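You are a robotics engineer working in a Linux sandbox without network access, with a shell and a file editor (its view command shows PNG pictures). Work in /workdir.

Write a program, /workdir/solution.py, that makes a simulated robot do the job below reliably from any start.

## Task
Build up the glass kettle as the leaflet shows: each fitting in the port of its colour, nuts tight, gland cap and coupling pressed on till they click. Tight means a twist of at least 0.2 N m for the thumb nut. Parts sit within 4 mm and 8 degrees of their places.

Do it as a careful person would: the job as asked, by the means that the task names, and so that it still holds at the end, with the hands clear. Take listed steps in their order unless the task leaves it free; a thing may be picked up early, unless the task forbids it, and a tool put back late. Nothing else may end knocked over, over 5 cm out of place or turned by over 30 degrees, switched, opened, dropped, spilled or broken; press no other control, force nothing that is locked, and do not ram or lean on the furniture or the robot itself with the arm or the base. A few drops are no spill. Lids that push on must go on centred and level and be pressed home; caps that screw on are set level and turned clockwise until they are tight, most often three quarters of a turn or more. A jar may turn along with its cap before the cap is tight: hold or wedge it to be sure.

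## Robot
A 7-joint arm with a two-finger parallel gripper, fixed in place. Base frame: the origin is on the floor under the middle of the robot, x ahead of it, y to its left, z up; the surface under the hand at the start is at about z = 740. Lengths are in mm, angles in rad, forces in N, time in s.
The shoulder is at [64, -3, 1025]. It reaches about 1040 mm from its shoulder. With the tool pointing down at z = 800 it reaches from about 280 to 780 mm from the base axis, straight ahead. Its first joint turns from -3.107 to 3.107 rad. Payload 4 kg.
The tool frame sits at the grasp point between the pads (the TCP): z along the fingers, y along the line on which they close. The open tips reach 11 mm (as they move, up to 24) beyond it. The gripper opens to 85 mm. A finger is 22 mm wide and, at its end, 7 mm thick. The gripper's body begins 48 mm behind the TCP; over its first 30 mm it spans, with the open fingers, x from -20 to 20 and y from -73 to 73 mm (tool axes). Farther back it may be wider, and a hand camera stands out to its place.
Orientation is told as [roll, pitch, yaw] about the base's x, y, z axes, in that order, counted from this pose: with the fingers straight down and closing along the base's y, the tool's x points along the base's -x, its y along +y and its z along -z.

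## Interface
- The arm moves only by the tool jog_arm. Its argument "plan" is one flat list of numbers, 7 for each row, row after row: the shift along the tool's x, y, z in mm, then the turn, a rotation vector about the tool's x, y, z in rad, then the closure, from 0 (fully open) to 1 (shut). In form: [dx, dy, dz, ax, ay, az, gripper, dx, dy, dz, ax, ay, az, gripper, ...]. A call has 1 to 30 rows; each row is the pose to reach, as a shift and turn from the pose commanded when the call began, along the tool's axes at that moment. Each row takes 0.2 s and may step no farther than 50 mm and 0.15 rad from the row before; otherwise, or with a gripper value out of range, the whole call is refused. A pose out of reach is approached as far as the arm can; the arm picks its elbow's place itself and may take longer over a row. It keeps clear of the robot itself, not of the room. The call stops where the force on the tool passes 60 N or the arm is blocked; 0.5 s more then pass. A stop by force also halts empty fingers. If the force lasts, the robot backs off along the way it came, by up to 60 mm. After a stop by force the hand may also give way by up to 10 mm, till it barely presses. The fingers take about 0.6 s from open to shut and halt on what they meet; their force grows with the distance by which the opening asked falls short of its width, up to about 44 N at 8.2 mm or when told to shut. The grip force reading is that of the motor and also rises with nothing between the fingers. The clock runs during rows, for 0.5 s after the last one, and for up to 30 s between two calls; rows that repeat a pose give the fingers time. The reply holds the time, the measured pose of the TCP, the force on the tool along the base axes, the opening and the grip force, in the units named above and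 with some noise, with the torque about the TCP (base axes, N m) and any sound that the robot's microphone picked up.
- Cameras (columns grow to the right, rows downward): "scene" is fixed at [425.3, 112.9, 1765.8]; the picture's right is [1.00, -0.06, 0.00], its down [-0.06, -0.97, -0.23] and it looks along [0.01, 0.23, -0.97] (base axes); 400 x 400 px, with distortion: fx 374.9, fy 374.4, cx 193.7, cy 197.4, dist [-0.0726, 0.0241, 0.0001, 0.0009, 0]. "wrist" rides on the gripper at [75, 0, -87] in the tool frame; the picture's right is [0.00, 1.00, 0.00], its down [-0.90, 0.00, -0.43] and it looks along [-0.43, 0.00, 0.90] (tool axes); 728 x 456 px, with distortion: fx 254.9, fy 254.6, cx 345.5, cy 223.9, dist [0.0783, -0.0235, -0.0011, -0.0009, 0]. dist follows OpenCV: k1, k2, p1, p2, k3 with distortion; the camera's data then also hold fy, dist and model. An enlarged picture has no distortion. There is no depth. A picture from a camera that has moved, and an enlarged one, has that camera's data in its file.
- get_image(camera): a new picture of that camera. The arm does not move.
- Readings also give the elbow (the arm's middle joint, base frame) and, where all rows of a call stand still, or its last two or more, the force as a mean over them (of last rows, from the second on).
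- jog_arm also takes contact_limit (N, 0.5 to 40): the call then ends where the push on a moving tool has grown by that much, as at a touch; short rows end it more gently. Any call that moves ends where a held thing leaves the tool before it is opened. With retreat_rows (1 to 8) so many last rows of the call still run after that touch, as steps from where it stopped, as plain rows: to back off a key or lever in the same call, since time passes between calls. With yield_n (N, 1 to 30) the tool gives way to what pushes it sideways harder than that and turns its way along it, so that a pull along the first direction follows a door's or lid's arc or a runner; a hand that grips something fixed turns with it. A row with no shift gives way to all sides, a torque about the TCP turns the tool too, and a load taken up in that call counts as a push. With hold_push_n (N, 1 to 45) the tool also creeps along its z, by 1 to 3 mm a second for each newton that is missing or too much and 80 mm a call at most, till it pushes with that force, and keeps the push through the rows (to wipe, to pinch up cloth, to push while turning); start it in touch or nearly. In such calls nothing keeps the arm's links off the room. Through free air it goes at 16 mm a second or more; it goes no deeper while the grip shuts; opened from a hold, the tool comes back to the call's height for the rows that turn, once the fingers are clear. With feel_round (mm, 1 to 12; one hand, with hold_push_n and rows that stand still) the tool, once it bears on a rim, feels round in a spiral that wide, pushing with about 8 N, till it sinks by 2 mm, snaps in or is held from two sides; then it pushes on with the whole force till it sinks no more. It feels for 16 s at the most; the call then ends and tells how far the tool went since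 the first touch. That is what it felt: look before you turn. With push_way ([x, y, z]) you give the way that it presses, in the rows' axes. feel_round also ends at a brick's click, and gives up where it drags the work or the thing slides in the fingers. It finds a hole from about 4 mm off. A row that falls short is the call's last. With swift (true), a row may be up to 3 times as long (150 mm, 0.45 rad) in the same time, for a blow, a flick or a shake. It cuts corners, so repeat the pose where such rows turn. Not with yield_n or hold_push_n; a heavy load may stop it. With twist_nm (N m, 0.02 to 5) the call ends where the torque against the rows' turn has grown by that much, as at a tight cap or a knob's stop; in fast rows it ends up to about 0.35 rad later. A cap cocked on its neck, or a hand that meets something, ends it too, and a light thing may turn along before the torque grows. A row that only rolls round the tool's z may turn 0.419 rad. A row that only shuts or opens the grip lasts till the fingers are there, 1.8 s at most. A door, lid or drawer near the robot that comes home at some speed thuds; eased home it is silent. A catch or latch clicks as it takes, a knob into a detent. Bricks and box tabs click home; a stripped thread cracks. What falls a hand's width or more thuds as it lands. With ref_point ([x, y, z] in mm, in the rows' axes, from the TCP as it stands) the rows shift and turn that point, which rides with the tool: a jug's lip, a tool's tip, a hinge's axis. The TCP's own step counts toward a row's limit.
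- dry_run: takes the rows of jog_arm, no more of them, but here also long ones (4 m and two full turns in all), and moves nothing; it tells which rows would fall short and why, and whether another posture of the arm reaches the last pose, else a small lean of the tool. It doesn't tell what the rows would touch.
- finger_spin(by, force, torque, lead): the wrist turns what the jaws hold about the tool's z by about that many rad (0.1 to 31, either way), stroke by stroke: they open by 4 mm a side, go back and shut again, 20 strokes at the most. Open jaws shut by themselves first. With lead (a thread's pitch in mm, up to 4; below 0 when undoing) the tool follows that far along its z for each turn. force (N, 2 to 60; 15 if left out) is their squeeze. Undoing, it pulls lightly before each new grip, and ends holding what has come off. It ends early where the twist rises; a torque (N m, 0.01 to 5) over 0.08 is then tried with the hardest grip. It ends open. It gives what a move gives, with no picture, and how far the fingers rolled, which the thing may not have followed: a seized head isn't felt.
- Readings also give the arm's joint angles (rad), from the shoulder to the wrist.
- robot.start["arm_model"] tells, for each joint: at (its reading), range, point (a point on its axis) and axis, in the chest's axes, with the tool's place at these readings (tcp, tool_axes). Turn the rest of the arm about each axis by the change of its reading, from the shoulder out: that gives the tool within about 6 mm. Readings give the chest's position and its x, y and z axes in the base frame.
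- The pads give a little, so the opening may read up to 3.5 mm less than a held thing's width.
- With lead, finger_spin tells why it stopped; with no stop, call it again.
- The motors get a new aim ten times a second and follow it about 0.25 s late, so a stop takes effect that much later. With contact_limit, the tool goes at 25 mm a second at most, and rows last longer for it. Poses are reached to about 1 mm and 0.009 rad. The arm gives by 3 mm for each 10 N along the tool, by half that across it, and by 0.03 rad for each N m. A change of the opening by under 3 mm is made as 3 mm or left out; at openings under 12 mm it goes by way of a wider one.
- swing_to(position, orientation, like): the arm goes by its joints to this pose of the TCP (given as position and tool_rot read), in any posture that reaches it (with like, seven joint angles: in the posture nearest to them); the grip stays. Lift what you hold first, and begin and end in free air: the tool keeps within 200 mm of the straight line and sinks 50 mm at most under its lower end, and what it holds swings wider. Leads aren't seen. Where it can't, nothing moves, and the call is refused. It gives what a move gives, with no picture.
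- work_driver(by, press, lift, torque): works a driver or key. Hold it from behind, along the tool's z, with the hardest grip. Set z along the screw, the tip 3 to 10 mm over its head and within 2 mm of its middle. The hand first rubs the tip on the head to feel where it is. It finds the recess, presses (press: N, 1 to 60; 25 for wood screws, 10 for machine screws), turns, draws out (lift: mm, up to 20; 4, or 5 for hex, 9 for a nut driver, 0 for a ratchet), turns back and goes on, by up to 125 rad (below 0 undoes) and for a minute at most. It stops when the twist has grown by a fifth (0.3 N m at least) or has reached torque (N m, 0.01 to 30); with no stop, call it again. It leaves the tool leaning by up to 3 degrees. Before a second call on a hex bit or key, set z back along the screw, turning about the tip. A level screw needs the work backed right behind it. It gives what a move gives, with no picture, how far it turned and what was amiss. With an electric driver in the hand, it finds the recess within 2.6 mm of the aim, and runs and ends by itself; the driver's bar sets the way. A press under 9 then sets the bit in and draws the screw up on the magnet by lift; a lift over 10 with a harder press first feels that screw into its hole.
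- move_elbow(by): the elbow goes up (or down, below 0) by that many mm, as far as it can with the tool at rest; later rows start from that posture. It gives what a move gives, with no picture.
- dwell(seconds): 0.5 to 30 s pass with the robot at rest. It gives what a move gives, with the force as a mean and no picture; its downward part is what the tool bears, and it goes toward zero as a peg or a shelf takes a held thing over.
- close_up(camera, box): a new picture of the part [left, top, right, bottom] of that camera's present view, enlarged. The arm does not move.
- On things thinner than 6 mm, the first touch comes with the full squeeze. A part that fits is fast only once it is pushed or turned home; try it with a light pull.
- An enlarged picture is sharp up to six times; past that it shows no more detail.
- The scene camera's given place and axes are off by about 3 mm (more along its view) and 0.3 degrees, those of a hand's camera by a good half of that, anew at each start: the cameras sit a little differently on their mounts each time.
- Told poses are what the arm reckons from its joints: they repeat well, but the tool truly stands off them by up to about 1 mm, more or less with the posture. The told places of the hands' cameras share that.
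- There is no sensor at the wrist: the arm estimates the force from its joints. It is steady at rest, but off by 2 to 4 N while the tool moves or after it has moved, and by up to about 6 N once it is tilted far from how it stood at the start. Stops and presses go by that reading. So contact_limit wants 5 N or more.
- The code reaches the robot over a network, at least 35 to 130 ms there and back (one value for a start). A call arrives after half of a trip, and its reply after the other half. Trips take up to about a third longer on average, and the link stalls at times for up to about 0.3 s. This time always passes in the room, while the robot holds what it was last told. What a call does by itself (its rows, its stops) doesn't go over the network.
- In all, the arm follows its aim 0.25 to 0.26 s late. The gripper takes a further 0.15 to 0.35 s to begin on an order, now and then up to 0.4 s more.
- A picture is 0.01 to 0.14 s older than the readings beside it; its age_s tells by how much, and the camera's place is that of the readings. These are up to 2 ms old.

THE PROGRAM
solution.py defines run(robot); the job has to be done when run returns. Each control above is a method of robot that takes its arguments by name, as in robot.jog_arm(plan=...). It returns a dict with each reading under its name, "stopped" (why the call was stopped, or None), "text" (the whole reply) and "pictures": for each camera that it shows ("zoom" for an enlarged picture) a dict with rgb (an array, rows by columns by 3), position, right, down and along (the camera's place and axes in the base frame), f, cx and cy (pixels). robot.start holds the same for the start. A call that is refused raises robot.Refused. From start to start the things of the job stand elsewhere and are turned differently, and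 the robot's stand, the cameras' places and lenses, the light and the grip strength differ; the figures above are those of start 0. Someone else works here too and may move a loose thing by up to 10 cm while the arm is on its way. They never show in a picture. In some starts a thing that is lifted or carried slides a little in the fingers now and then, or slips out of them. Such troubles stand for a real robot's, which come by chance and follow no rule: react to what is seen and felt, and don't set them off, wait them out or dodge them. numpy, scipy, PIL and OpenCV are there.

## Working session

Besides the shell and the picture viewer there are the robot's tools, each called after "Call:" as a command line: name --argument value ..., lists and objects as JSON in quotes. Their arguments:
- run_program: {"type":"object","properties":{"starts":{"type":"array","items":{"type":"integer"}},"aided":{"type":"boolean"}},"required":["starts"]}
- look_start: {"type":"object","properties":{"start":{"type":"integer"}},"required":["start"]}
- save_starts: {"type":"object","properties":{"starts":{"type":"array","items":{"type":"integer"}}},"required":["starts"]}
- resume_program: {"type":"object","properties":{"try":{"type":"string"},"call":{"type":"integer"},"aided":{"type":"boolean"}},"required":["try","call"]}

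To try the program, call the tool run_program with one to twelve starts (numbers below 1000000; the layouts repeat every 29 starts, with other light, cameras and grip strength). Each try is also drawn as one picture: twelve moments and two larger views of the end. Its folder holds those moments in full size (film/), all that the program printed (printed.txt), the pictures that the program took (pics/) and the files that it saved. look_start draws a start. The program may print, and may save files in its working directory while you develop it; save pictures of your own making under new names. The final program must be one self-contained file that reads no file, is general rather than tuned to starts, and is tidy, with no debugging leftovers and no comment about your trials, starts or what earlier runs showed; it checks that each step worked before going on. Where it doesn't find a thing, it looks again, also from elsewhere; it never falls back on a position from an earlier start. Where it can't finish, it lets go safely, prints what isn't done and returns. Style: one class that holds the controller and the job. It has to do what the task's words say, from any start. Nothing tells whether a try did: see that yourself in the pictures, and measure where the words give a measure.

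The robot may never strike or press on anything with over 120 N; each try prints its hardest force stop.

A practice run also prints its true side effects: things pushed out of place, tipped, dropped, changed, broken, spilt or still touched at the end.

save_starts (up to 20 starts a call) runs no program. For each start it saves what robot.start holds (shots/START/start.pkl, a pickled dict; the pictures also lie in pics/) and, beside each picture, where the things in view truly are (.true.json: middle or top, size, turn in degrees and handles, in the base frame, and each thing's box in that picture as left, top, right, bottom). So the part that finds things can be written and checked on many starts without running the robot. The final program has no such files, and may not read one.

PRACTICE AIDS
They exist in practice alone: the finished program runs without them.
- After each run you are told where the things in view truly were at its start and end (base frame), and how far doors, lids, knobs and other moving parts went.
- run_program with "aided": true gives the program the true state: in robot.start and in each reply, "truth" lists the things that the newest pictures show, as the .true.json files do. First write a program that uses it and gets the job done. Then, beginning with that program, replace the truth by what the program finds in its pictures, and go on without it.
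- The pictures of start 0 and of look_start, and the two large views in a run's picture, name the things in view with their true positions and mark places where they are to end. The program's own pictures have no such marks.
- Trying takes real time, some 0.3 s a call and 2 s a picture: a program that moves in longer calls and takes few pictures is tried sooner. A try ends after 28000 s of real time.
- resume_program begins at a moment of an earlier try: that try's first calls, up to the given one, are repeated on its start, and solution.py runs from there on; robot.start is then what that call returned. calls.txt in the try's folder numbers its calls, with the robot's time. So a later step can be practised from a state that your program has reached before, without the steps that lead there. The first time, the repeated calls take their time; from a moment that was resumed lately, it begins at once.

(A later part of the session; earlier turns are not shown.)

View /workdir/pics/m.png

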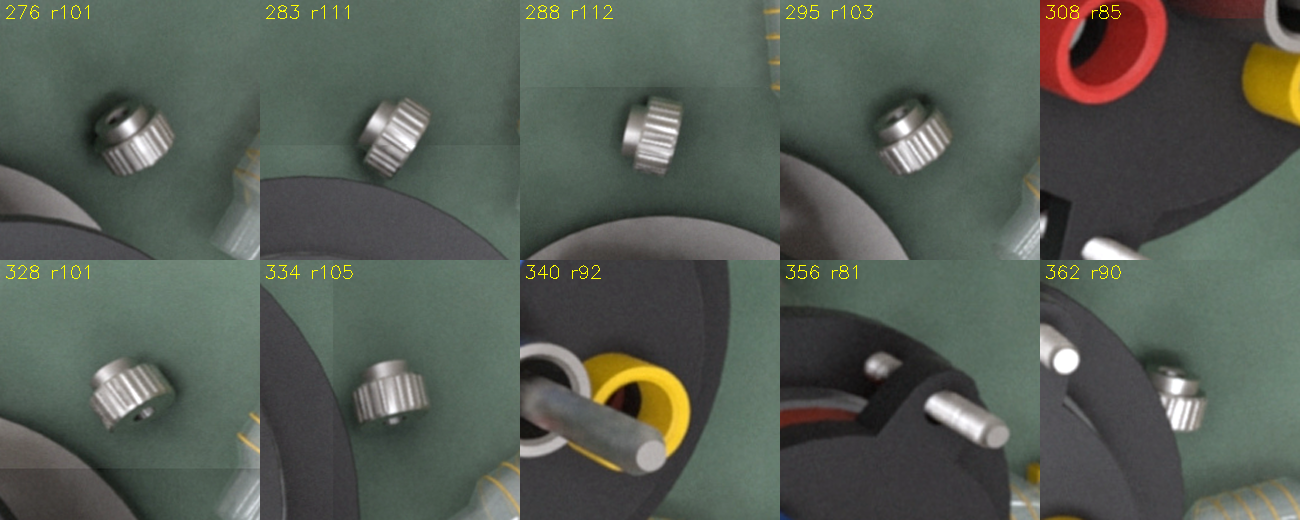

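```bash
cd /workdir && OMP_NUM_THREADS=1 python3 dev/t29.py 040_start199 nut_1 276 283 288 295; sed -n 55,117p dev/d_find.py; sed -n 1,16p dev/c_vision.py; grep -n "def edges_of\|def outline\|^def " dev/c_vision.py
```

```text
  judged 0.26 [499. 535. 904.] 0
  judged 0.38 [464. 555. 760.] 84
  judged 0.45 [460. 277. 866.] 0
  judged 0.34 [551. 305. 748.] 0
  judged 0.38 [548. 296. 752.] 63
  judged 0.38 [759. 330. 748.] 0
  judged 0.24 [747. 372. 774.] 0
  judged 0.0 [491. 398. 765.] 95
  judged 0.1 [737. 353. 762.] 99
  judged 0.37 [497. 407. 802.] 0
  judged 0.11 [747. 372. 779.] 178
  judged 0.35 [477. 320. 757.] 0
  judged 0.2 [630. 177. 752.] 86
  judged 0.2 [724. 360. 822.] 0
  judged 0.18 [633. 182. 748.] 0
  judged 0.1 [721. 396. 801.] 0
  judged 0.25 [433. 324. 755.] 93
  judged 0.28 [463. 348. 756.] 94
  judged 0.18 [705. 443. 821.] 70
  judged 0.14 [685. 402. 809.] 0
  judged 0.2 [688. 420. 753.] 97
  judged 0.14 [686. 417. 772.] 0
  judged 0.19 [464. 476. 913.] 0
  judged 0.14 [534. 214. 908.] 0
  judged 0.13 [549. 552. 917.] 0
  judged 0.32 [533. 310. 848.] 0
  judged 0.08 [619. 192. 883.] 0
  judged 0.14 [544. 328. 899.] 0
  judged 0.27 [413. 352. 752.] 83
  judged 0.07 [681. 395. 911.] 85
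040_start199 kettle [444. 337. 740.] None 14.533383846282959
def find_marks(views, grid, shapes, heights):
    """For each shape, the points where the views agree on its mark, the likeliest first."""
    volumes, edges = {shape: [] for shape in shapes}, [edge_map(view) for view in views]
    for height in heights:
        maps = sum(np.dstack([level_maps(view, grid, height), rectify(view, image, grid, height)])
                   for view, image in zip(views, edges))
        maps /= np.maximum(maps[..., :EDGE_MAP].sum(-1, keepdims=True), 1.5) + 0.3
        for shape, volume in volumes.items():
            volume.append(np.int16(1000 * sum(weight * ring_mean(maps[..., k], inner, outer, grid[1])
                                              for k, inner, outer, weight in MARKS[shape][2])))
    marks = {}
    for shape, volume in volumes.items():
        volume = np.array(volume) + np.linspace(0.9, 0, np.size(volume)).reshape(np.shape(volume))
        layers, rows, columns = np.nonzero((volume == ndimage.maximum_filter(volume, (7, 9, 9))) & (volume > 100))
        order = np.argsort(-volume[layers, rows, columns])
        marks[shape] = grid_points(grid, rows, columns, heights[layers])[order]
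    return marks


@lru_cache(maxsize=None)
def templates_of(shape):
    """Sample points on and round a shape and their weights on the colour maps, for each angle of view."""
    faces, length = SHAPES[shape], length_of(shape)
    radius = faces[:, [2, 4]].max()
    cell = max(0.7, np.sqrt(length * radius) / 60)
    all_points, all_weights = np.zeros((len(TEMPLATE_ANGLES), 200, 3)), np.zeros((len(TEMPLATE_ANGLES), 200, 8))
    for k, angle in enumerate(TEMPLATE_ANGLES):
        toward = np.array([np.sin(angle), 0, np.cos(angle)])
        half = length / 2 * abs(toward[0]) + radius * abs(toward[2]) + 8
        u, v = np.meshgrid(np.arange(-half, half, cell), np.arange(-radius - 8, radius + 8, cell))
        plane = (u[..., None] * np.cross(toward, [0, 1, 0]) + v[..., None] * [0, 1, 0]).reshape(-1, 3)
        rays = unit(plane - 420 * toward)
        eye = UP * length / 2 + 420 * toward
        distance, material = cast(faces, eye, rays)
        gap, nearest = ndimage.distance_transform_edt((material == AIR).reshape(u.shape), return_indices=True)
        nearest, gap = np.ravel_multi_index(tuple(nearest), u.shape).ravel(), gap.ravel() * cell
        points = eye + rays * distance[nearest, None]
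        shares = np.sqrt(np.bincount(material, minlength=AIR + 1)[:AIR] * LOOKS.any(1))
        shares[[GLASS, BLADES, HOLE]] *= 0.6, 0.6, 2
        shares, used = shares / max(shares.sum(), 1), 0
        for kind in np.flatnonzero(shares > 0.04):
            for sign, among in ((1, gap == 0), (-1, (gap > 2.5) & (gap < 7))):
                among = np.flatnonzero(among & (material[nearest] == kind))
                among = among[np.linspace(0, len(among) - 1, min(len(among), int(100 * shares[kind]))).astype(int)]
                all_points[k, used:used + len(among)] = points[among]
                all_weights[k, used:used + len(among)] = sign * shares[kind] * LOOKS[kind] / max(len(among), 1)
                used += len(among)
    return np.float32(all_points), np.float32(all_weights / 255)


def likeness(shape, feet, axes, views):
    """How much the views look like the shape standing on these feet along these axes."""
    points, weights = templates_of(shape)
    total = 0
    for view in views:
        toward = unit(view["eye"] - feet - axes * length_of(shape) / 2)
        nearest = np.round(np.arccos(np.clip((toward * axes).sum(1), -1, 1)) / TEMPLATE_ANGLES[1]).astype(int)
        samples = feet[:, None] + points[nearest] @ frame(axes, toward + 1e-6).transpose(0, 2, 1)
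        maps = colour_maps(view)
        pixels = np.clip(project(view, samples)[0].round().astype(int), 0, np.array(maps.shape[1::-1]) - 1)
        total = total + np.einsum("nkc,nkc->n", maps[pixels[..., 1], pixels[..., 0]], weights[nearest])
    return total / len(views)

# ---------------------------------------------------------------- pictures

#                     red  yellow  blue  green  black  hole  white
TYPICAL = np.array([(200, 62, 60), (235, 190, 60), (55, 90, 175), (55, 135, 75), (55, 55, 56), (15, 15, 15),
                    (200, 200, 198)] + 6 * [(100, 120, 108)], float)
OPPONENT = np.array([(1 / 3, 1 / 3, 1 / 3), (1.5, -1.5, 0), (0, -1.5, 1.5)])
MAT_TINT = np.array([-0.19, 0.0, -0.11])
RED_MAP, YELLOW_MAP, BLUE_MAP, GREEN_MAP, DARK_MAP, LIGHT_MAP, MAT_MAP, BLUE_MAT_MAP, EDGE_MAP = range(9)


def balance_of(pictures):
    """Gains that bring the green mat in these pictures to a standard colour and brightness."""
    logs = np.vstack([np.log(cv2.blur(p["rgb"].astype(np.float32), (5, 5))[::3, ::3] + 1).reshape(-1, 3)
                      for p in pictures])
    tint = logs[:, [0, 2]] - logs[:, [1]]
    greenish = (tint[:, 0] < -0.06) & (tint[:, 1] < 0.03) & (tint.sum(1) < -0.14) & (tint.sum(1) > -0.55)
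11:def balance_of(pictures):
26:def make_view(picture, gains, mount=None, width=None):
44:def joined(pictures):
57:def reframed(view, rgb, corner=0, scale=1.0):
63:def halved(view):
67:def cut_out(view, points, border):
76:def camera_axes():
80:def remount(view, mount):
84:def project(view, points):
91:def in_picture(view, pixels, margin=0):
96:def rectify(view, image, grid, height):
106:def grid_round(centre, axes, half_x, half_y, cell):
111:def grid_points(grid, rows, columns, heights):
115:def ring_mean(image, inner, outer, cell):
123:def behind_hand(view, points):
135:def open_part(view):
148:def colour_maps(view):
172:def edge_map(view):
178:def cast(faces, eye, rays):
196:def outline_of(faces, eye, spacing):
220:def opponent_of(view):
230:def sample(image, pixels):
234:def edges_of(shape, pose, view, others=()):
270:def edge_pixels(edges, pose, view):
277:def edge_strength(edges, view, pixels, normals, blur=0.8):
287:def nearest_edges(edges, pose, view, reach):
306:def best_shift(pairs, pose, shifts, step):
320:def fit(shape, pose, views, spread, search=0.0, reach=2.0, finest=0.7, others=(), mount=None, about=None,
```

```bash
cd /workdir && sed -n 196,378p dev/c_vision.py; grep -l "slipped" runs/*/log.txt | xargs grep -H "!! Try.*slipped" | sed 's/runs.//;s/.log.txt:!! Trying again: the / /;s/ slipped.*//' | tr '\n' ';'
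```

```text
def outline_of(faces, eye, spacing):
    """Points and directions along all rims and flanks of a shape, and which of them are flanks."""
    points, ways, flank = [], [], []
    rims = np.unique(np.vstack([faces[:, :4], faces[:, [0, 1, 4, 5]]]).round(1), axis=0)
    for x, y, r, h in rims[rims[:, 2] > 1]:
        count = int(np.clip(2 * np.pi * r / spacing, 12, 140))
        out = heading(np.arange(count) * 2 * np.pi / count)
        points.append([x, y, h] + r * out)
        ways.append(np.cross(UP, out))
        flank += [False] * count
    for x, y, r0, h0, r1, h1, _ in faces[np.abs(faces[:, 5] - faces[:, 3]) > 2.5]:
        count = int(np.clip(abs(h1 - h0) / spacing, 1, 40))
        slope = (r1 - r0) / (h1 - h0)
        h = h0 + (h1 - h0) * (np.arange(count) + 0.5) / count
        r = r0 + slope * (h - h0)
        cosine = (r[0] + slope * (eye[2] - h[0])) / max(np.hypot(eye[0] - x, eye[1] - y), 1e-6)
        for side in (-1, 1) if abs(cosine) < 1 else ():
            out = heading(azimuth(eye[:2] - [x, y]) + side * np.arccos(cosine))
            points.append([x, y, 0] + r[:, None] * out + h[:, None] * UP)
            ways.append(np.tile(unit(slope * out + UP), (count, 1)))
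            flank += [True] * count
    return np.vstack(points), np.vstack(ways), np.array(flank)


def opponent_of(view):
    """The picture as brightness, two colour differences and greyness, which highlights and shade leave alone."""
    if "opponent" not in view:
        rgb = cv2.GaussianBlur(view["rgb"] * view["gains"], (0, 0), 0.8)
        logs = np.log(rgb + 6)
        grey = -330 * np.hypot(logs[..., 0] - logs[..., 1] - 0.04, logs[..., 2] - logs[..., 1])
        view["opponent"] = np.dstack([rgb @ np.float32(OPPONENT.T), np.maximum(grey, -100)])
    return view["opponent"]


def sample(image, pixels):
    return cv2.remap(image, np.float32(pixels), None, cv2.INTER_LINEAR, borderMode=cv2.BORDER_REPLICATE)


def edges_of(shape, pose, view, others=()):
    """The edges of a shape that a view should show, each with the change of colour across it."""
    faces = SHAPES[shape]
    eye = placed(inverse(pose), view["eye"])
    points, ways, flank = outline_of(faces, eye, max(1.5, 4 * np.linalg.norm(eye) / view["f"]))
    keep = in_picture(view, project(view, placed(pose, points))[0], 3) & ~behind_hand(view, placed(pose, points))
    points, ways, flank = points[keep], ways[keep], flank[keep]
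    across = unit(np.cross(ways, points - eye))
    (near_a, a), (near_b, b) = (cast(faces, eye, unit(points + side * across - eye)) for side in (0.3, -0.3))
    distance = np.linalg.norm(points - eye, axis=1)
    keep = (np.maximum(near_a, near_b) > distance - 1.0) & (np.minimum(near_a, near_b) < distance + 4.0)
    keep &= (a != BLADES) & (b != BLADES) & ~((a == b) & (flank | np.isin(a, (GLASS, COIL, HOLE, MIRROR, BLACK))))
    keep &= ~(np.isin(a, (GLASS, COIL)) & np.isin(b, (GLASS, COIL)))
    for other, other_pose in others:
        to_other = inverse(other_pose)
        origin = placed(to_other, view["eye"])
        keep &= cast(SHAPES[other], origin, unit(placed(to_other, placed(pose, points)) - origin))[0] > distance - 0.5
    if keep.sum() <= 10:
        return None
    points, across, flank = points[keep], across[keep] * np.where(a > b, -1, 1)[keep, None], flank[keep]
    a, b = np.minimum(a, b)[keep], np.maximum(a, b)[keep]
    change = (TYPICAL[a] - TYPICAL[b]) @ OPPONENT.T
    change[(a <= GREEN) & (b != HOLE), 0] = 0
    change = np.c_[unit(change), np.zeros(len(a))]
    unsigned = (a == b) | (a > WHITE)
    shiny = np.isin(a, (STEEL, MIRROR)) & (b == AIR)
    weight = np.where(shiny & flank, 0.15, np.where(unsigned, 0.4, 1.0))
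    beyond = sample(opponent_of(view), project(view, placed(pose, points - 3.5 * across))[0][None])[0]
    sight = unit(eye)
    mirrors_ceiling = (sight * [1, 1, -1]) @ pose[1][2] > 0.3
    grey = (a == STEEL) & (b == AIR) & (beyond[:, 3] < -40) & mirrors_ceiling
    change[grey], unsigned[grey], weight[grey] = (0, 0, 0, 1), False, 1.0
    points = points + 0.45 * across * (grey & flank)[:, None]
    return {"points": points, "across": across, "change": change, "unsigned": unsigned, "weight": weight}


def edge_pixels(edges, pose, view):
    """Where the edges lie in the picture, the directions across them, and their size of a pixel."""
    pixels, depth = project(view, placed(pose, edges["points"]))
    normals = unit(project(view, placed(pose, edges["points"] + edges["across"]))[0] - pixels)
    return pixels, normals, depth / view["f"]


def edge_strength(edges, view, pixels, normals, blur=0.8):
    """Contrast of the expected kind, and the brightness, at a row of pixels for each edge."""
    image = cv2.GaussianBlur(opponent_of(view), (0, 0), blur) if blur > 0.8 else opponent_of(view)
    across, along = 1.5 * blur * normals[:, None], normals[:, None, ::-1] * [1, -1]
    a, b = (sum(sample(image, pixels + side * across + k * along) for k in (-1.5, 0, 1.5)) / 3 for side in (1, -1))
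    signed = np.maximum(np.einsum("nkc,nc->nk", a - b, edges["change"]), 0)
    contrast = np.where(edges["unsigned"][:, None], np.linalg.norm((a - b)[..., :3], axis=-1), signed)
    return contrast, (a[..., 0] + b[..., 0]) / 2 + 25


def nearest_edges(edges, pose, view, reach):
    """For each edge: how far off (mm) the likeliest edge within reach lies, and how distinct it is."""
    pixels, normals, scale = edge_pixels(edges, pose, view)
    span = max(reach / np.median(scale), 2.0)
    stride = max(0.5, span / 30)
    steps = np.arange(-np.ceil(span / stride) - 1, np.ceil(span / stride) + 2) * stride
    contrast, brightness = edge_strength(edges, view, pixels[:, None] + steps[:, None] * normals[:, None], normals)
    left, mid, right = contrast[:, :-2], contrast[:, 1:-1], contrast[:, 2:]
    relative = mid / brightness[:, 1:-1]
    merit = ((mid >= left) & (mid > right)) * relative ** 2 / (relative ** 2 + 0.09 ** 2)
    best = (merit * np.exp(-(steps[1:-1] / span) ** 2)).argmax(1)
    rows = np.arange(len(best))
    left, mid, right = left[rows, best], mid[rows, best], right[rows, best]
    offset = steps[1:-1][best] + stride * np.clip((right - left) / (2 * (2 * mid - left - right) + 1e-6), -0.5, 0.5)
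    crossing = edge_strength({**edges, "unsigned": rows >= 0}, view, (pixels + offset[:, None] * normals)[:, None],
                             normals[:, ::-1] * [1, -1])[0][:, 0]
    return offset * scale, merit[rows, best] / (1 + (crossing / (0.45 * mid + 3)) ** 4), scale


def best_shift(pairs, pose, shifts, step):
    """Of shifts that lie a step apart, the one that lays a pose's edges on the most contrast in their views."""
    total = 0
    for edges, view in pairs:
        pixels, normals, scale = edge_pixels(edges, pose, view)
        centre, stride = placed(pose, edges["points"].mean(0)), max(step / np.median(scale), 1.0)
        moves = np.round((project(view, centre + shifts)[0] - project(view, centre)[0]) / stride)
        moves, index = np.unique(moves, axis=0, return_inverse=True)
        samples = pixels[:, None] + stride * moves
        contrast, brightness = edge_strength(edges, view, samples, normals, max(0.6 * stride, 0.8))
        total = total + (edges["weight"] @ (contrast / (contrast + 0.15 * brightness)))[index.ravel()]
    return shifts[total.argmax()]


def fit(shape, pose, views, spread, search=0.0, reach=2.0, finest=0.7, others=(), mount=None, about=None,
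        axes=np.eye(3)):
    """Fits a pose to the edges in some views.

    spread tells how far the pose may be off (three shifts, three turns, along axes and about a point).
    With mount, the hand camera's place on its mount is fitted too, in place.
    Returns the pose and the share of its edges that the views bear out.
    """
    middle = UP * length_of(shape) / 2 if about is None else about
    start = (placed(pose, middle), pose[1])
    basis = np.kron(np.eye(2), axes)
    count = 6 if mount is None else 12
    belief = np.diag(1 / np.array([1.0] * 6 + [2.0] * 3 + [0.004] * 3) ** 2)[:count, :count]
    belief[:6, :6] = basis @ np.diag(1 / np.array(spread, float) ** 2) @ basis.T

    def visible():
        pairs = [(edges_of(shape, pose, view, others), view) for view in views]
        return [pair for pair in pairs if pair[0]]

    pairs = visible()
    if pairs and search:
        step = max(0.6, search / (9 if min(spread[:3]) > 1 else 18))
        counts = [int(min(search, 2 * s) / step) for s in spread[:3]]
        shifts = step * np.array(list(itertools.product(*(range(-n, n + 1) for n in counts)))) @ axes.T
        pose = (pose[0] + best_shift(pairs, pose, shifts, step), pose[1])
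    support = 0.0
    for k, within in enumerate(np.geomspace(reach, finest, 9)):
        pairs = visible() if k % 3 == 0 else pairs
        if not pairs:
            return pose, 0.0
        centre = placed(pose, middle)
        state = np.r_[centre - start[0], turn_of(pose[1] @ start[1].T), () if mount is None else mount]
        normal, gradient, borne, due = belief.copy(), -belief @ state, 0.0, 0.0
        for edges, view in pairs:
            offset, merit, scale = nearest_edges(edges, pose, view, within)
            points, across = placed(pose, edges["points"]), edges["across"] @ pose[1].T
            rows = [across, np.cross(points - centre, across)]
            if mount is not None:
                rows += [-across @ view["tool"][1], -np.cross(points - view["eye"], across) @ view["tool"][1]]
            rows = np.hstack(rows)
            noise = 0.35 * within + 0.3 * scale
            weight = edges["weight"] * merit / (1 + (offset / noise) ** 2) / noise ** 2
            normal += rows.T @ (rows * weight[:, None])
            gradient += rows.T @ (offset * weight)
            borne += edges["weight"] @ (merit * (np.abs(offset) < 0.65 * finest + 0.7 * scale))
            due += edges["weight"].sum()
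        change = np.linalg.solve(normal, gradient)
        rotation = turn(change[3:6]) @ pose[1]
        pose, support = (centre + change[:3] - rotation @ middle, rotation), borne / due
        if mount is not None:
            mount += change[6:]
            for view in views:
                remount(view, mount)
    return pose, support


024_start30 pocket;028_start76 stirrer;028_start78 stirrer;029_start79 condenser;029_start84 stirrer;030_start97 ring;031_start116 stirrer;031_start116 nut 2;031_start116 gland;031_start116 nozzle;031_start116 pocket;031_start116 funnel;031_start116 stopper;031_start116 condenser;031_start117 stirrer;031_start117 plate;031_start118 stirrer;031_start119 stirrer;031_start119 plate;031_start120 stirrer;031_start121 ring;031_start121 nut 2;031_start122 ring;031_start123 plate;032_start147 condenser;032_start151 ring;032_start151 plate;035_start156 condenser;039_start209 stirrer;039_start225 plate;039_start225 funnel;040_start198 stirrer;040_start199 plate;040_start199 nut 1;040_start201 nut 2;040_start201 nut 2;
```

```bash
cd /workdir && ls && wc -l dev/[a-h]_*.py && cat dev/d_find.py
```

```text
B
C
L
S
V
__pycache__
build.py
dev
dev_ctx10
dev_ctx11
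dev_ctx2
dev_ctx3
dev_ctx4
dev_ctx7
dev_ctx8
dev_ctx9
ed.py
mont.py
pics
runs
shots
solution.py
start0
truth.py
zm.py
    90 dev/a_geom.py
   132 dev/b_models.py
   375 dev/c_vision.py
   259 dev/d_find.py
   195 dev/e_scenery.py
   294 dev/f_arm.py
   237 dev/g_look.py
   535 dev/h_job.py
  2117 total
# ---------------------------------------------------------------- finding things

# What marks a part in a picture: the mark's height on the part, the merit that a true sighting usually has,
# and rings (map, inner radius, outer radius, weight).
MARKS = {
    "plate": (10, 1.2, ((DARK_MAP, 50, 59, 1), (DARK_MAP, 66, 80, -0.7), (RED_MAP, 22, 52, 3),
                        (YELLOW_MAP, 22, 52, 3), (BLUE_MAP, 22, 52, 3))),
    "ring": (12, 1.6, ((RED_MAP, 45, 59, 1), (RED_MAP, 30, 41, -0.5), (RED_MAP, 63, 72, -0.5))),
    "coupling": (13, 1.6, ((GREEN_MAP, 0, 10, 1), (GREEN_MAP, 16, 22, -1))),
    "stopper": (23, 1.7, ((YELLOW_MAP, 0, 10, 1), (YELLOW_MAP, 16, 22, -1))),
    "nozzle": (24, 1.6, ((BLUE_MAP, 0, 10, 1), (BLUE_MAP, 16, 22, -1))),
    "funnel": (38.5, 1.38, ((YELLOW_MAP, 0, 10, 1), (YELLOW_MAP, 16, 22, -1))),
    "pocket": (78, 1.5, ((RED_MAP, 0, 10, 1), (RED_MAP, 16, 22, -1))),
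    "stirrer": (27, 1.25, ((LIGHT_MAP, 0, 13, 1), (LIGHT_MAP, 26, 36, -1))),
    "nut": (16, 1.5, ((LIGHT_MAP, 5, 12, 1), (LIGHT_MAP, 15, 20, -1), (DARK_MAP, 0, 3.5, 0.3))),
    "condenser": (52, 0.92, ((BLUE_MAP, 0, 11, 1), (BLUE_MAT_MAP, 0, 11, 1), (BLUE_MAP, 18, 26, -1),
                            (BLUE_MAT_MAP, 18, 26, -1))),
    "cap": (10, 1.2, ((DARK_MAP, 0, 12, 1), (DARK_MAP, 17, 23, -1))),
    "gland": (44, 1.0, ((LIGHT_MAP, 6, 13, 1), (DARK_MAP, 0, 4.5, 1), (DARK_MAP, 6, 13, -1),
                        (LIGHT_MAP, 22, 34, -0.5))),
    "thermometer": (84, 1.38, ((LIGHT_MAP, 0, 13, 1), (DARK_MAP, 0, 13, 0.5), (LIGHT_MAP, 20, 27, -1),
                              (DARK_MAP, 20, 27, -0.5))),
    "dial": (10.5, 1.55, ((EDGE_MAP, 15, 18, 1), (EDGE_MAP, 4, 9, -0.5), (EDGE_MAP, 21, 25, -0.5),
                         (LIGHT_MAP, 4, 14, 1), (LIGHT_MAP, 0, 1, -0.5))),
}
LOOKS = np.zeros((AIR, 8))
LOOKS[[RED, YELLOW, BLUE, GREEN], [RED_MAP, YELLOW_MAP, BLUE_MAP, GREEN_MAP]] = 1
LOOKS[[BLACK, HOLE, WHITE, STEEL, GLASS, BLADES], DARK_MAP] = 1, 1, 0.3, 0.6, 0.5, 0.3
LOOKS[[WHITE, STEEL, GLASS, BLADES, COIL], LIGHT_MAP] = 1, 1, 1, 1, 0.7
LOOKS[COIL, [BLUE_MAP, BLUE_MAT_MAP]] = 1
TEMPLATE_ANGLES = np.linspace(0, np.pi, 19)


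def level_maps(view, grid, height):
    maps = colour_maps(view)
    halves = [rectify(view, np.ascontiguousarray(maps[..., k:k + 4]), grid, height) for k in (0, 4)]
    return np.dstack(halves) / np.float32(255)


def find_flange(views):
    """Likely places of the kettle's dark flange, the best first."""
    cell = 4.0
    grid = grid_round(np.array([400.0, 0.0]), np.eye(3), 700, 900, cell)
    total = 0
    for view in views:
        maps = level_maps(view, grid, 95)
        dark = maps[..., DARK_MAP]
        band = ring_mean(dark, 65, 79, cell) - (ring_mean(dark, 0, 55, cell) + ring_mean(dark, 88, 108, cell)) / 2
        total = total + (np.maximum(band, 0) * ring_mean(maps[..., MAT_MAP], 88, 108, cell)
                         * (0.3 + ring_mean(maps[..., LIGHT_MAP], 0, 55, cell)) * ring_mean(maps.sum(-1), 65, 79, cell))
    rows, columns = np.nonzero((total == ndimage.maximum_filter(total, 25)) & (total > 0.02))
    return list(grid_points(grid, rows, columns, 0 * rows)[np.argsort(-total[rows, columns])])


def find_marks(views, grid, shapes, heights):
    """For each shape, the points where the views agree on its mark, the likeliest first."""
    volumes, edges = {shape: [] for shape in shapes}, [edge_map(view) for view in views]
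    for height in heights:
        maps = sum(np.dstack([level_maps(view, grid, height), rectify(view, image, grid, height)])
                   for view, image in zip(views, edges))
        maps /= np.maximum(maps[..., :EDGE_MAP].sum(-1, keepdims=True), 1.5) + 0.3
        for shape, volume in volumes.items():
            volume.append(np.int16(1000 * sum(weight * ring_mean(maps[..., k], inner, outer, grid[1])
                                              for k, inner, outer, weight in MARKS[shape][2])))
    marks = {}
    for shape, volume in volumes.items():
        volume = np.array(volume) + np.linspace(0.9, 0, np.size(volume)).reshape(np.shape(volume))
        layers, rows, columns = np.nonzero((volume == ndimage.maximum_filter(volume, (7, 9, 9))) & (volume > 100))
        order = np.argsort(-volume[layers, rows, columns])
        marks[shape] = grid_points(grid, rows, columns, heights[layers])[order]
    return marks


@lru_cache(maxsize=None)
def templates_of(shape):
    """Sample points on and round a shape and their weights on the colour maps, for each angle of view."""
    faces, length = SHAPES[shape], length_of(shape)
    radius = faces[:, [2, 4]].max()
    cell = max(0.7, np.sqrt(length * radius) / 60)
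    all_points, all_weights = np.zeros((len(TEMPLATE_ANGLES), 200, 3)), np.zeros((len(TEMPLATE_ANGLES), 200, 8))
    for k, angle in enumerate(TEMPLATE_ANGLES):
        toward = np.array([np.sin(angle), 0, np.cos(angle)])
        half = length / 2 * abs(toward[0]) + radius * abs(toward[2]) + 8
        u, v = np.meshgrid(np.arange(-half, half, cell), np.arange(-radius - 8, radius + 8, cell))
        plane = (u[..., None] * np.cross(toward, [0, 1, 0]) + v[..., None] * [0, 1, 0]).reshape(-1, 3)
        rays = unit(plane - 420 * toward)
        eye = UP * length / 2 + 420 * toward
        distance, material = cast(faces, eye, rays)
        gap, nearest = ndimage.distance_transform_edt((material == AIR).reshape(u.shape), return_indices=True)
        nearest, gap = np.ravel_multi_index(tuple(nearest), u.shape).ravel(), gap.ravel() * cell
        points = eye + rays * distance[nearest, None]
        shares = np.sqrt(np.bincount(material, minlength=AIR + 1)[:AIR] * LOOKS.any(1))
        shares[[GLASS, BLADES, HOLE]] *= 0.6, 0.6, 2
        shares, used = shares / max(shares.sum(), 1), 0
        for kind in np.flatnonzero(shares > 0.04):
            for sign, among in ((1, gap == 0), (-1, (gap > 2.5) & (gap < 7))):
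                among = np.flatnonzero(among & (material[nearest] == kind))
                among = among[np.linspace(0, len(among) - 1, min(len(among), int(100 * shares[kind]))).astype(int)]
                all_points[k, used:used + len(among)] = points[among]
                all_weights[k, used:used + len(among)] = sign * shares[kind] * LOOKS[kind] / max(len(among), 1)
                used += len(among)
    return np.float32(all_points), np.float32(all_weights / 255)


def likeness(shape, feet, axes, views):
    """How much the views look like the shape standing on these feet along these axes."""
    points, weights = templates_of(shape)
    total = 0
    for view in views:
        toward = unit(view["eye"] - feet - axes * length_of(shape) / 2)
        nearest = np.round(np.arccos(np.clip((toward * axes).sum(1), -1, 1)) / TEMPLATE_ANGLES[1]).astype(int)
        samples = feet[:, None] + points[nearest] @ frame(axes, toward + 1e-6).transpose(0, 2, 1)
        maps = colour_maps(view)
        pixels = np.clip(project(view, samples)[0].round().astype(int), 0, np.array(maps.shape[1::-1]) - 1)
        total = total + np.einsum("nkc,nkc->n", maps[pixels[..., 1], pixels[..., 0]], weights[nearest])
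    return total / len(views)


def resemblance(shape, pose, view, others):
    """How well one view bears out a shape's edges and colours, allowing for the error of the camera's place."""
    pose, support = fit(shape, pose, [view], [1, 1, 1, 0.003, 0.003, 0.003], reach=1.5, finest=0.5, others=others)
    return support + likeness(shape, pose[0][None], pose[1][None, :, 2], [view])[0]


def lowest_point(shape, feet, axes):
    """Heights above the table of the lowest points of a shape."""
    radii, heights = SHAPES[shape][:, [2, 4]].ravel(), SHAPES[shape][:, [3, 5]].ravel()
    if shape == "stirrer":
        radii = np.minimum(radii, 21.0)  # it rests on two of its blades
    rise = axes[..., 2:]
    return feet[..., 2] - TABLE_Z + (heights * rise - radii * np.sqrt(np.maximum(1 - rise ** 2, 0))).min(-1)


def match_at(shape, mark, views, stance):
    """How much the views look like a shape with its mark near a point, at best, and at what pose.

    stance is 1 for upright, -1 for upside down and 0 for lying or leaning.
    """
    random = np.random.default_rng(0)
    height, length = MARKS[shape][0], length_of(shape)
    if stance:
        axes = np.tile(stance * UP, (40, 1))
        marks = mark + random.normal(0, 1, axes.shape) * [2, 2, 6]
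    else:
        level = heading(np.linspace(0, 2 * np.pi, int(length), endpoint=False))
        level[:, 2] = resting_pose(shape, mark, 0.0, 0)[1][2, 2]
        axes = unit(np.vstack([level + rise * UP for rise in (-0.1, 0.0, 0.1)] + [sphere(int(3 * length))]))
        axes = axes[np.abs(axes[:, 2]) < (0.95 if length > 80 else 0.35)]
        marks = mark + 0 * axes
        afloat = lowest_point(shape, marks - axes * height, axes) - 3
        marks[:, 2] -= np.clip(afloat, -15, 15) * (np.abs(axes[:, 2]) < 0.3) * (afloat < 45)
    shifts = {"condenser": (-26, -13, 0, 13, 26), "stirrer": (-14, 0, 14), "gland": (0, 18)}.get(shape, (0,))
    marks, axes = np.vstack([marks + shift * axes for shift in shifts]), np.tile(axes, (len(shifts), 1))
    for scatter in (3.5, 2.5, 1.5, 1.0, 0.0):
        feet = marks - axes * height
        lowest = lowest_point(shape, feet, axes)
        scores = (likeness(shape, feet, axes, views) + 0.02 * np.minimum(lowest + 2, 0)
                  - 0.003 * np.clip(lowest - 2, 0, 10 if stance > 0 else 40))
        order = np.argsort(-scores)
        best = np.r_[order[:5], order[5:][np.abs(axes[order[5:], 2]) < 0.3][:4]]
        if not scatter:
            return scores[best[0]], (feet[best[0]], frame(axes[best[0]]))
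        parents = np.repeat(best, 12)
        tilt = random.normal(0, scatter / max(length / 2, 40), (len(parents), 3)) * (stance == 0)
        marks = np.vstack([marks[best], marks[parents] + random.normal(0, scatter, (len(parents), 3))])
        axes = np.vstack([axes[best], unit(axes[parents] + tilt)])


def plate_at(centre, views):
    """The pose of the head plate near a point, turned as its coloured ports tell."""
    grid = grid_round(centre, np.eye(3), 52, 52, 2.0)
    maps = sum(level_maps(view, grid, centre[2] - TABLE_Z + 12) for view in views)
    rows, columns = np.indices(maps.shape[:2]) - 26
    places = (columns + 1j * rows) * (np.hypot(rows, columns) < 26)
    spin = sum((maps[..., colour] * places).sum() * (port[0] - 1j * port[1]) for colour, port in PORTS.items())
    return centre - 10 * UP, turn(UP * np.angle(spin))


def in_kettle(kettle, pose):
    return np.linalg.norm((pose[0] - kettle[0])[:2]) < 45


def leaning_in(kettle, views):
    """The likeliest poses of the stirrer, if it leans on the ring inside the kettle."""
    floor = [(x, y, 28) for x, y in itertools.product(range(-36, 37, 6), repeat=2) if np.hypot(x, y) < 38]
    rests = placed(kettle, 40 * heading(np.arange(72) * np.pi / 36) + 114 * UP)
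    feet = np.repeat(placed(kettle, floor), len(rests), 0)
    axes = unit(np.tile(rests, (len(floor), 1)) - feet)
    return [(feet[k], frame(axes[k])) for k in np.argsort(-likeness("stirrer", feet, axes, views))[:6]]


def middle_of(shape, pose):
    return placed(pose, UP * length_of(shape) / 2)


def depth_in(shape, pose, points):
    """How deep points lie within a shape's outer surface; below zero outside of it."""
    local = placed(inverse(pose), points)[..., None, :]
    x, y, r0, h0, r1, h1, _ = SHAPES[shape].T
    height = np.clip(local[..., 2], np.minimum(h0, h1), np.maximum(h0, h1))
    share = (height - h0) / (h1 - h0)
    radius = np.where(np.abs(h1 - h0) < 0.1, np.maximum(r0, r1), r0 + share * (r1 - r0))
    across = np.hypot(local[..., 0] - x, local[..., 1] - y)
    depth = np.where(shape == "ring", 8 - np.abs(across - 52), radius - across)
    outside = np.hypot(np.minimum(depth, 0), local[..., 2] - height)
    return np.where(outside > 0, -outside, depth).max(-1)


def views_of(point, views, kettle, count):
    """The views that show a point best."""
    def shows(view):
        way = point + np.linspace(0.02, 0.4, 12)[:, None] * (view["eye"] - point)
        hidden = (np.hypot(*(way - kettle[0])[:, :2].T) < 83) & (np.abs(way[:, 2] - kettle[0][2] - 60) < 45)
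        return (in_picture(view, project(view, point)[0], 12) and not behind_hand(view, point[None])[0]
                and (not hidden.any() or np.hypot(*(point - kettle[0])[:2]) < 60))

    return sorted(filter(shows, views), key=lambda view: np.linalg.norm(view["eye"] - point) / view["f"]
                  / unit(view["eye"] - point)[2])[:count]


def sightings(shape, all_marks, batch, views, kettle, known):
    """Poses that the views suggest for a shape near one batch of its marks, the best first."""
    def free_marks(kind, count):
        marks = all_marks[kind][batch * count:(batch + 1) * count]
        for other, pose in known:
            marks = marks[depth_in(other, pose, marks) < -3]
        return [(mark, chosen) for mark in marks for chosen in [views_of(mark, views, kettle, 4)] if len(chosen) > 1]

    matches = []
    for mark, chosen in free_marks(shape, {"plate": 2, "ring": 2, "stirrer": 40, "thermometer": 30}.get(shape, 16)):
        if shape in ("plate", "ring"):
            foot, axes = plate_at(mark, chosen) if shape == "plate" else (mark - 12 * UP, np.eye(3))
            if foot[2] < TABLE_Z + 30:
                matches.append((0.5, (foot * [1, 1, 0] + TABLE_Z * UP, axes), chosen, 1))
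            leans = np.vstack([np.zeros(3), 0.2 * heading(np.arange(6) * np.pi / 3)])
            tilted = [fit(shape, (foot, turn(lean) @ axes), chosen, [5, 5, 5, 0.1, 0.1, 0.1], 6, 5, 1.3)
                      for lean in leans]
            matches.append((0.4, max(tilted, key=lambda result: result[1])[0], chosen, 0))
        else:
            stances = {"stirrer": (0,), "thermometer": (0, -1)}.get(shape, (1, 0, -1))
            matches += [(*match_at(shape, mark, chosen, stance), chosen, stance) for stance in stances]
    inside = views_of(placed(kettle, 112 * UP), views, kettle, 4)
    ring_on = any(other == "ring" and in_kettle(kettle, pose) for other, pose in known)
    if shape == "stirrer" and batch == 0 and ring_on and len(inside) > 1:
        matches += [(0.5, pose, inside, 0) for pose in leaning_in(kettle, inside)]
    found = []
    for stance, count in ((1, 7), (0, 10 if shape in ("stirrer", "thermometer") else 4), (-1, 2)):
        for score, pose, chosen, _ in sorted((m for m in matches if m[3] == stance), key=lambda m: -m[0])[:count]:
            tilt = 0.01 if stance and shape != "ring" else 0.04
            pose, support = fit(shape, pose, chosen, [3, 3, 3, tilt, tilt, 0.06], search=4, reach=3, finest=1.3,
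                                others=known)
            found.append((score + support + 0.12 * (stance > 0), pose))
    found.sort(key=lambda entry: -entry[0])
    dials = [(mark - 90 * UP, np.eye(3)) for mark, _ in free_marks("dial", 2)] if shape == "thermometer" else []
    return dials + [pose for k, (merit, pose) in enumerate(found) if merit > found[0][0] - 0.6
                    and not any(np.linalg.norm(middle_of(shape, pose) - middle_of(shape, better)) < 10
                                and angle_between(pose[1][:, 2], better[1][:, 2]) < 0.3 for _, better in found[:k])]
```

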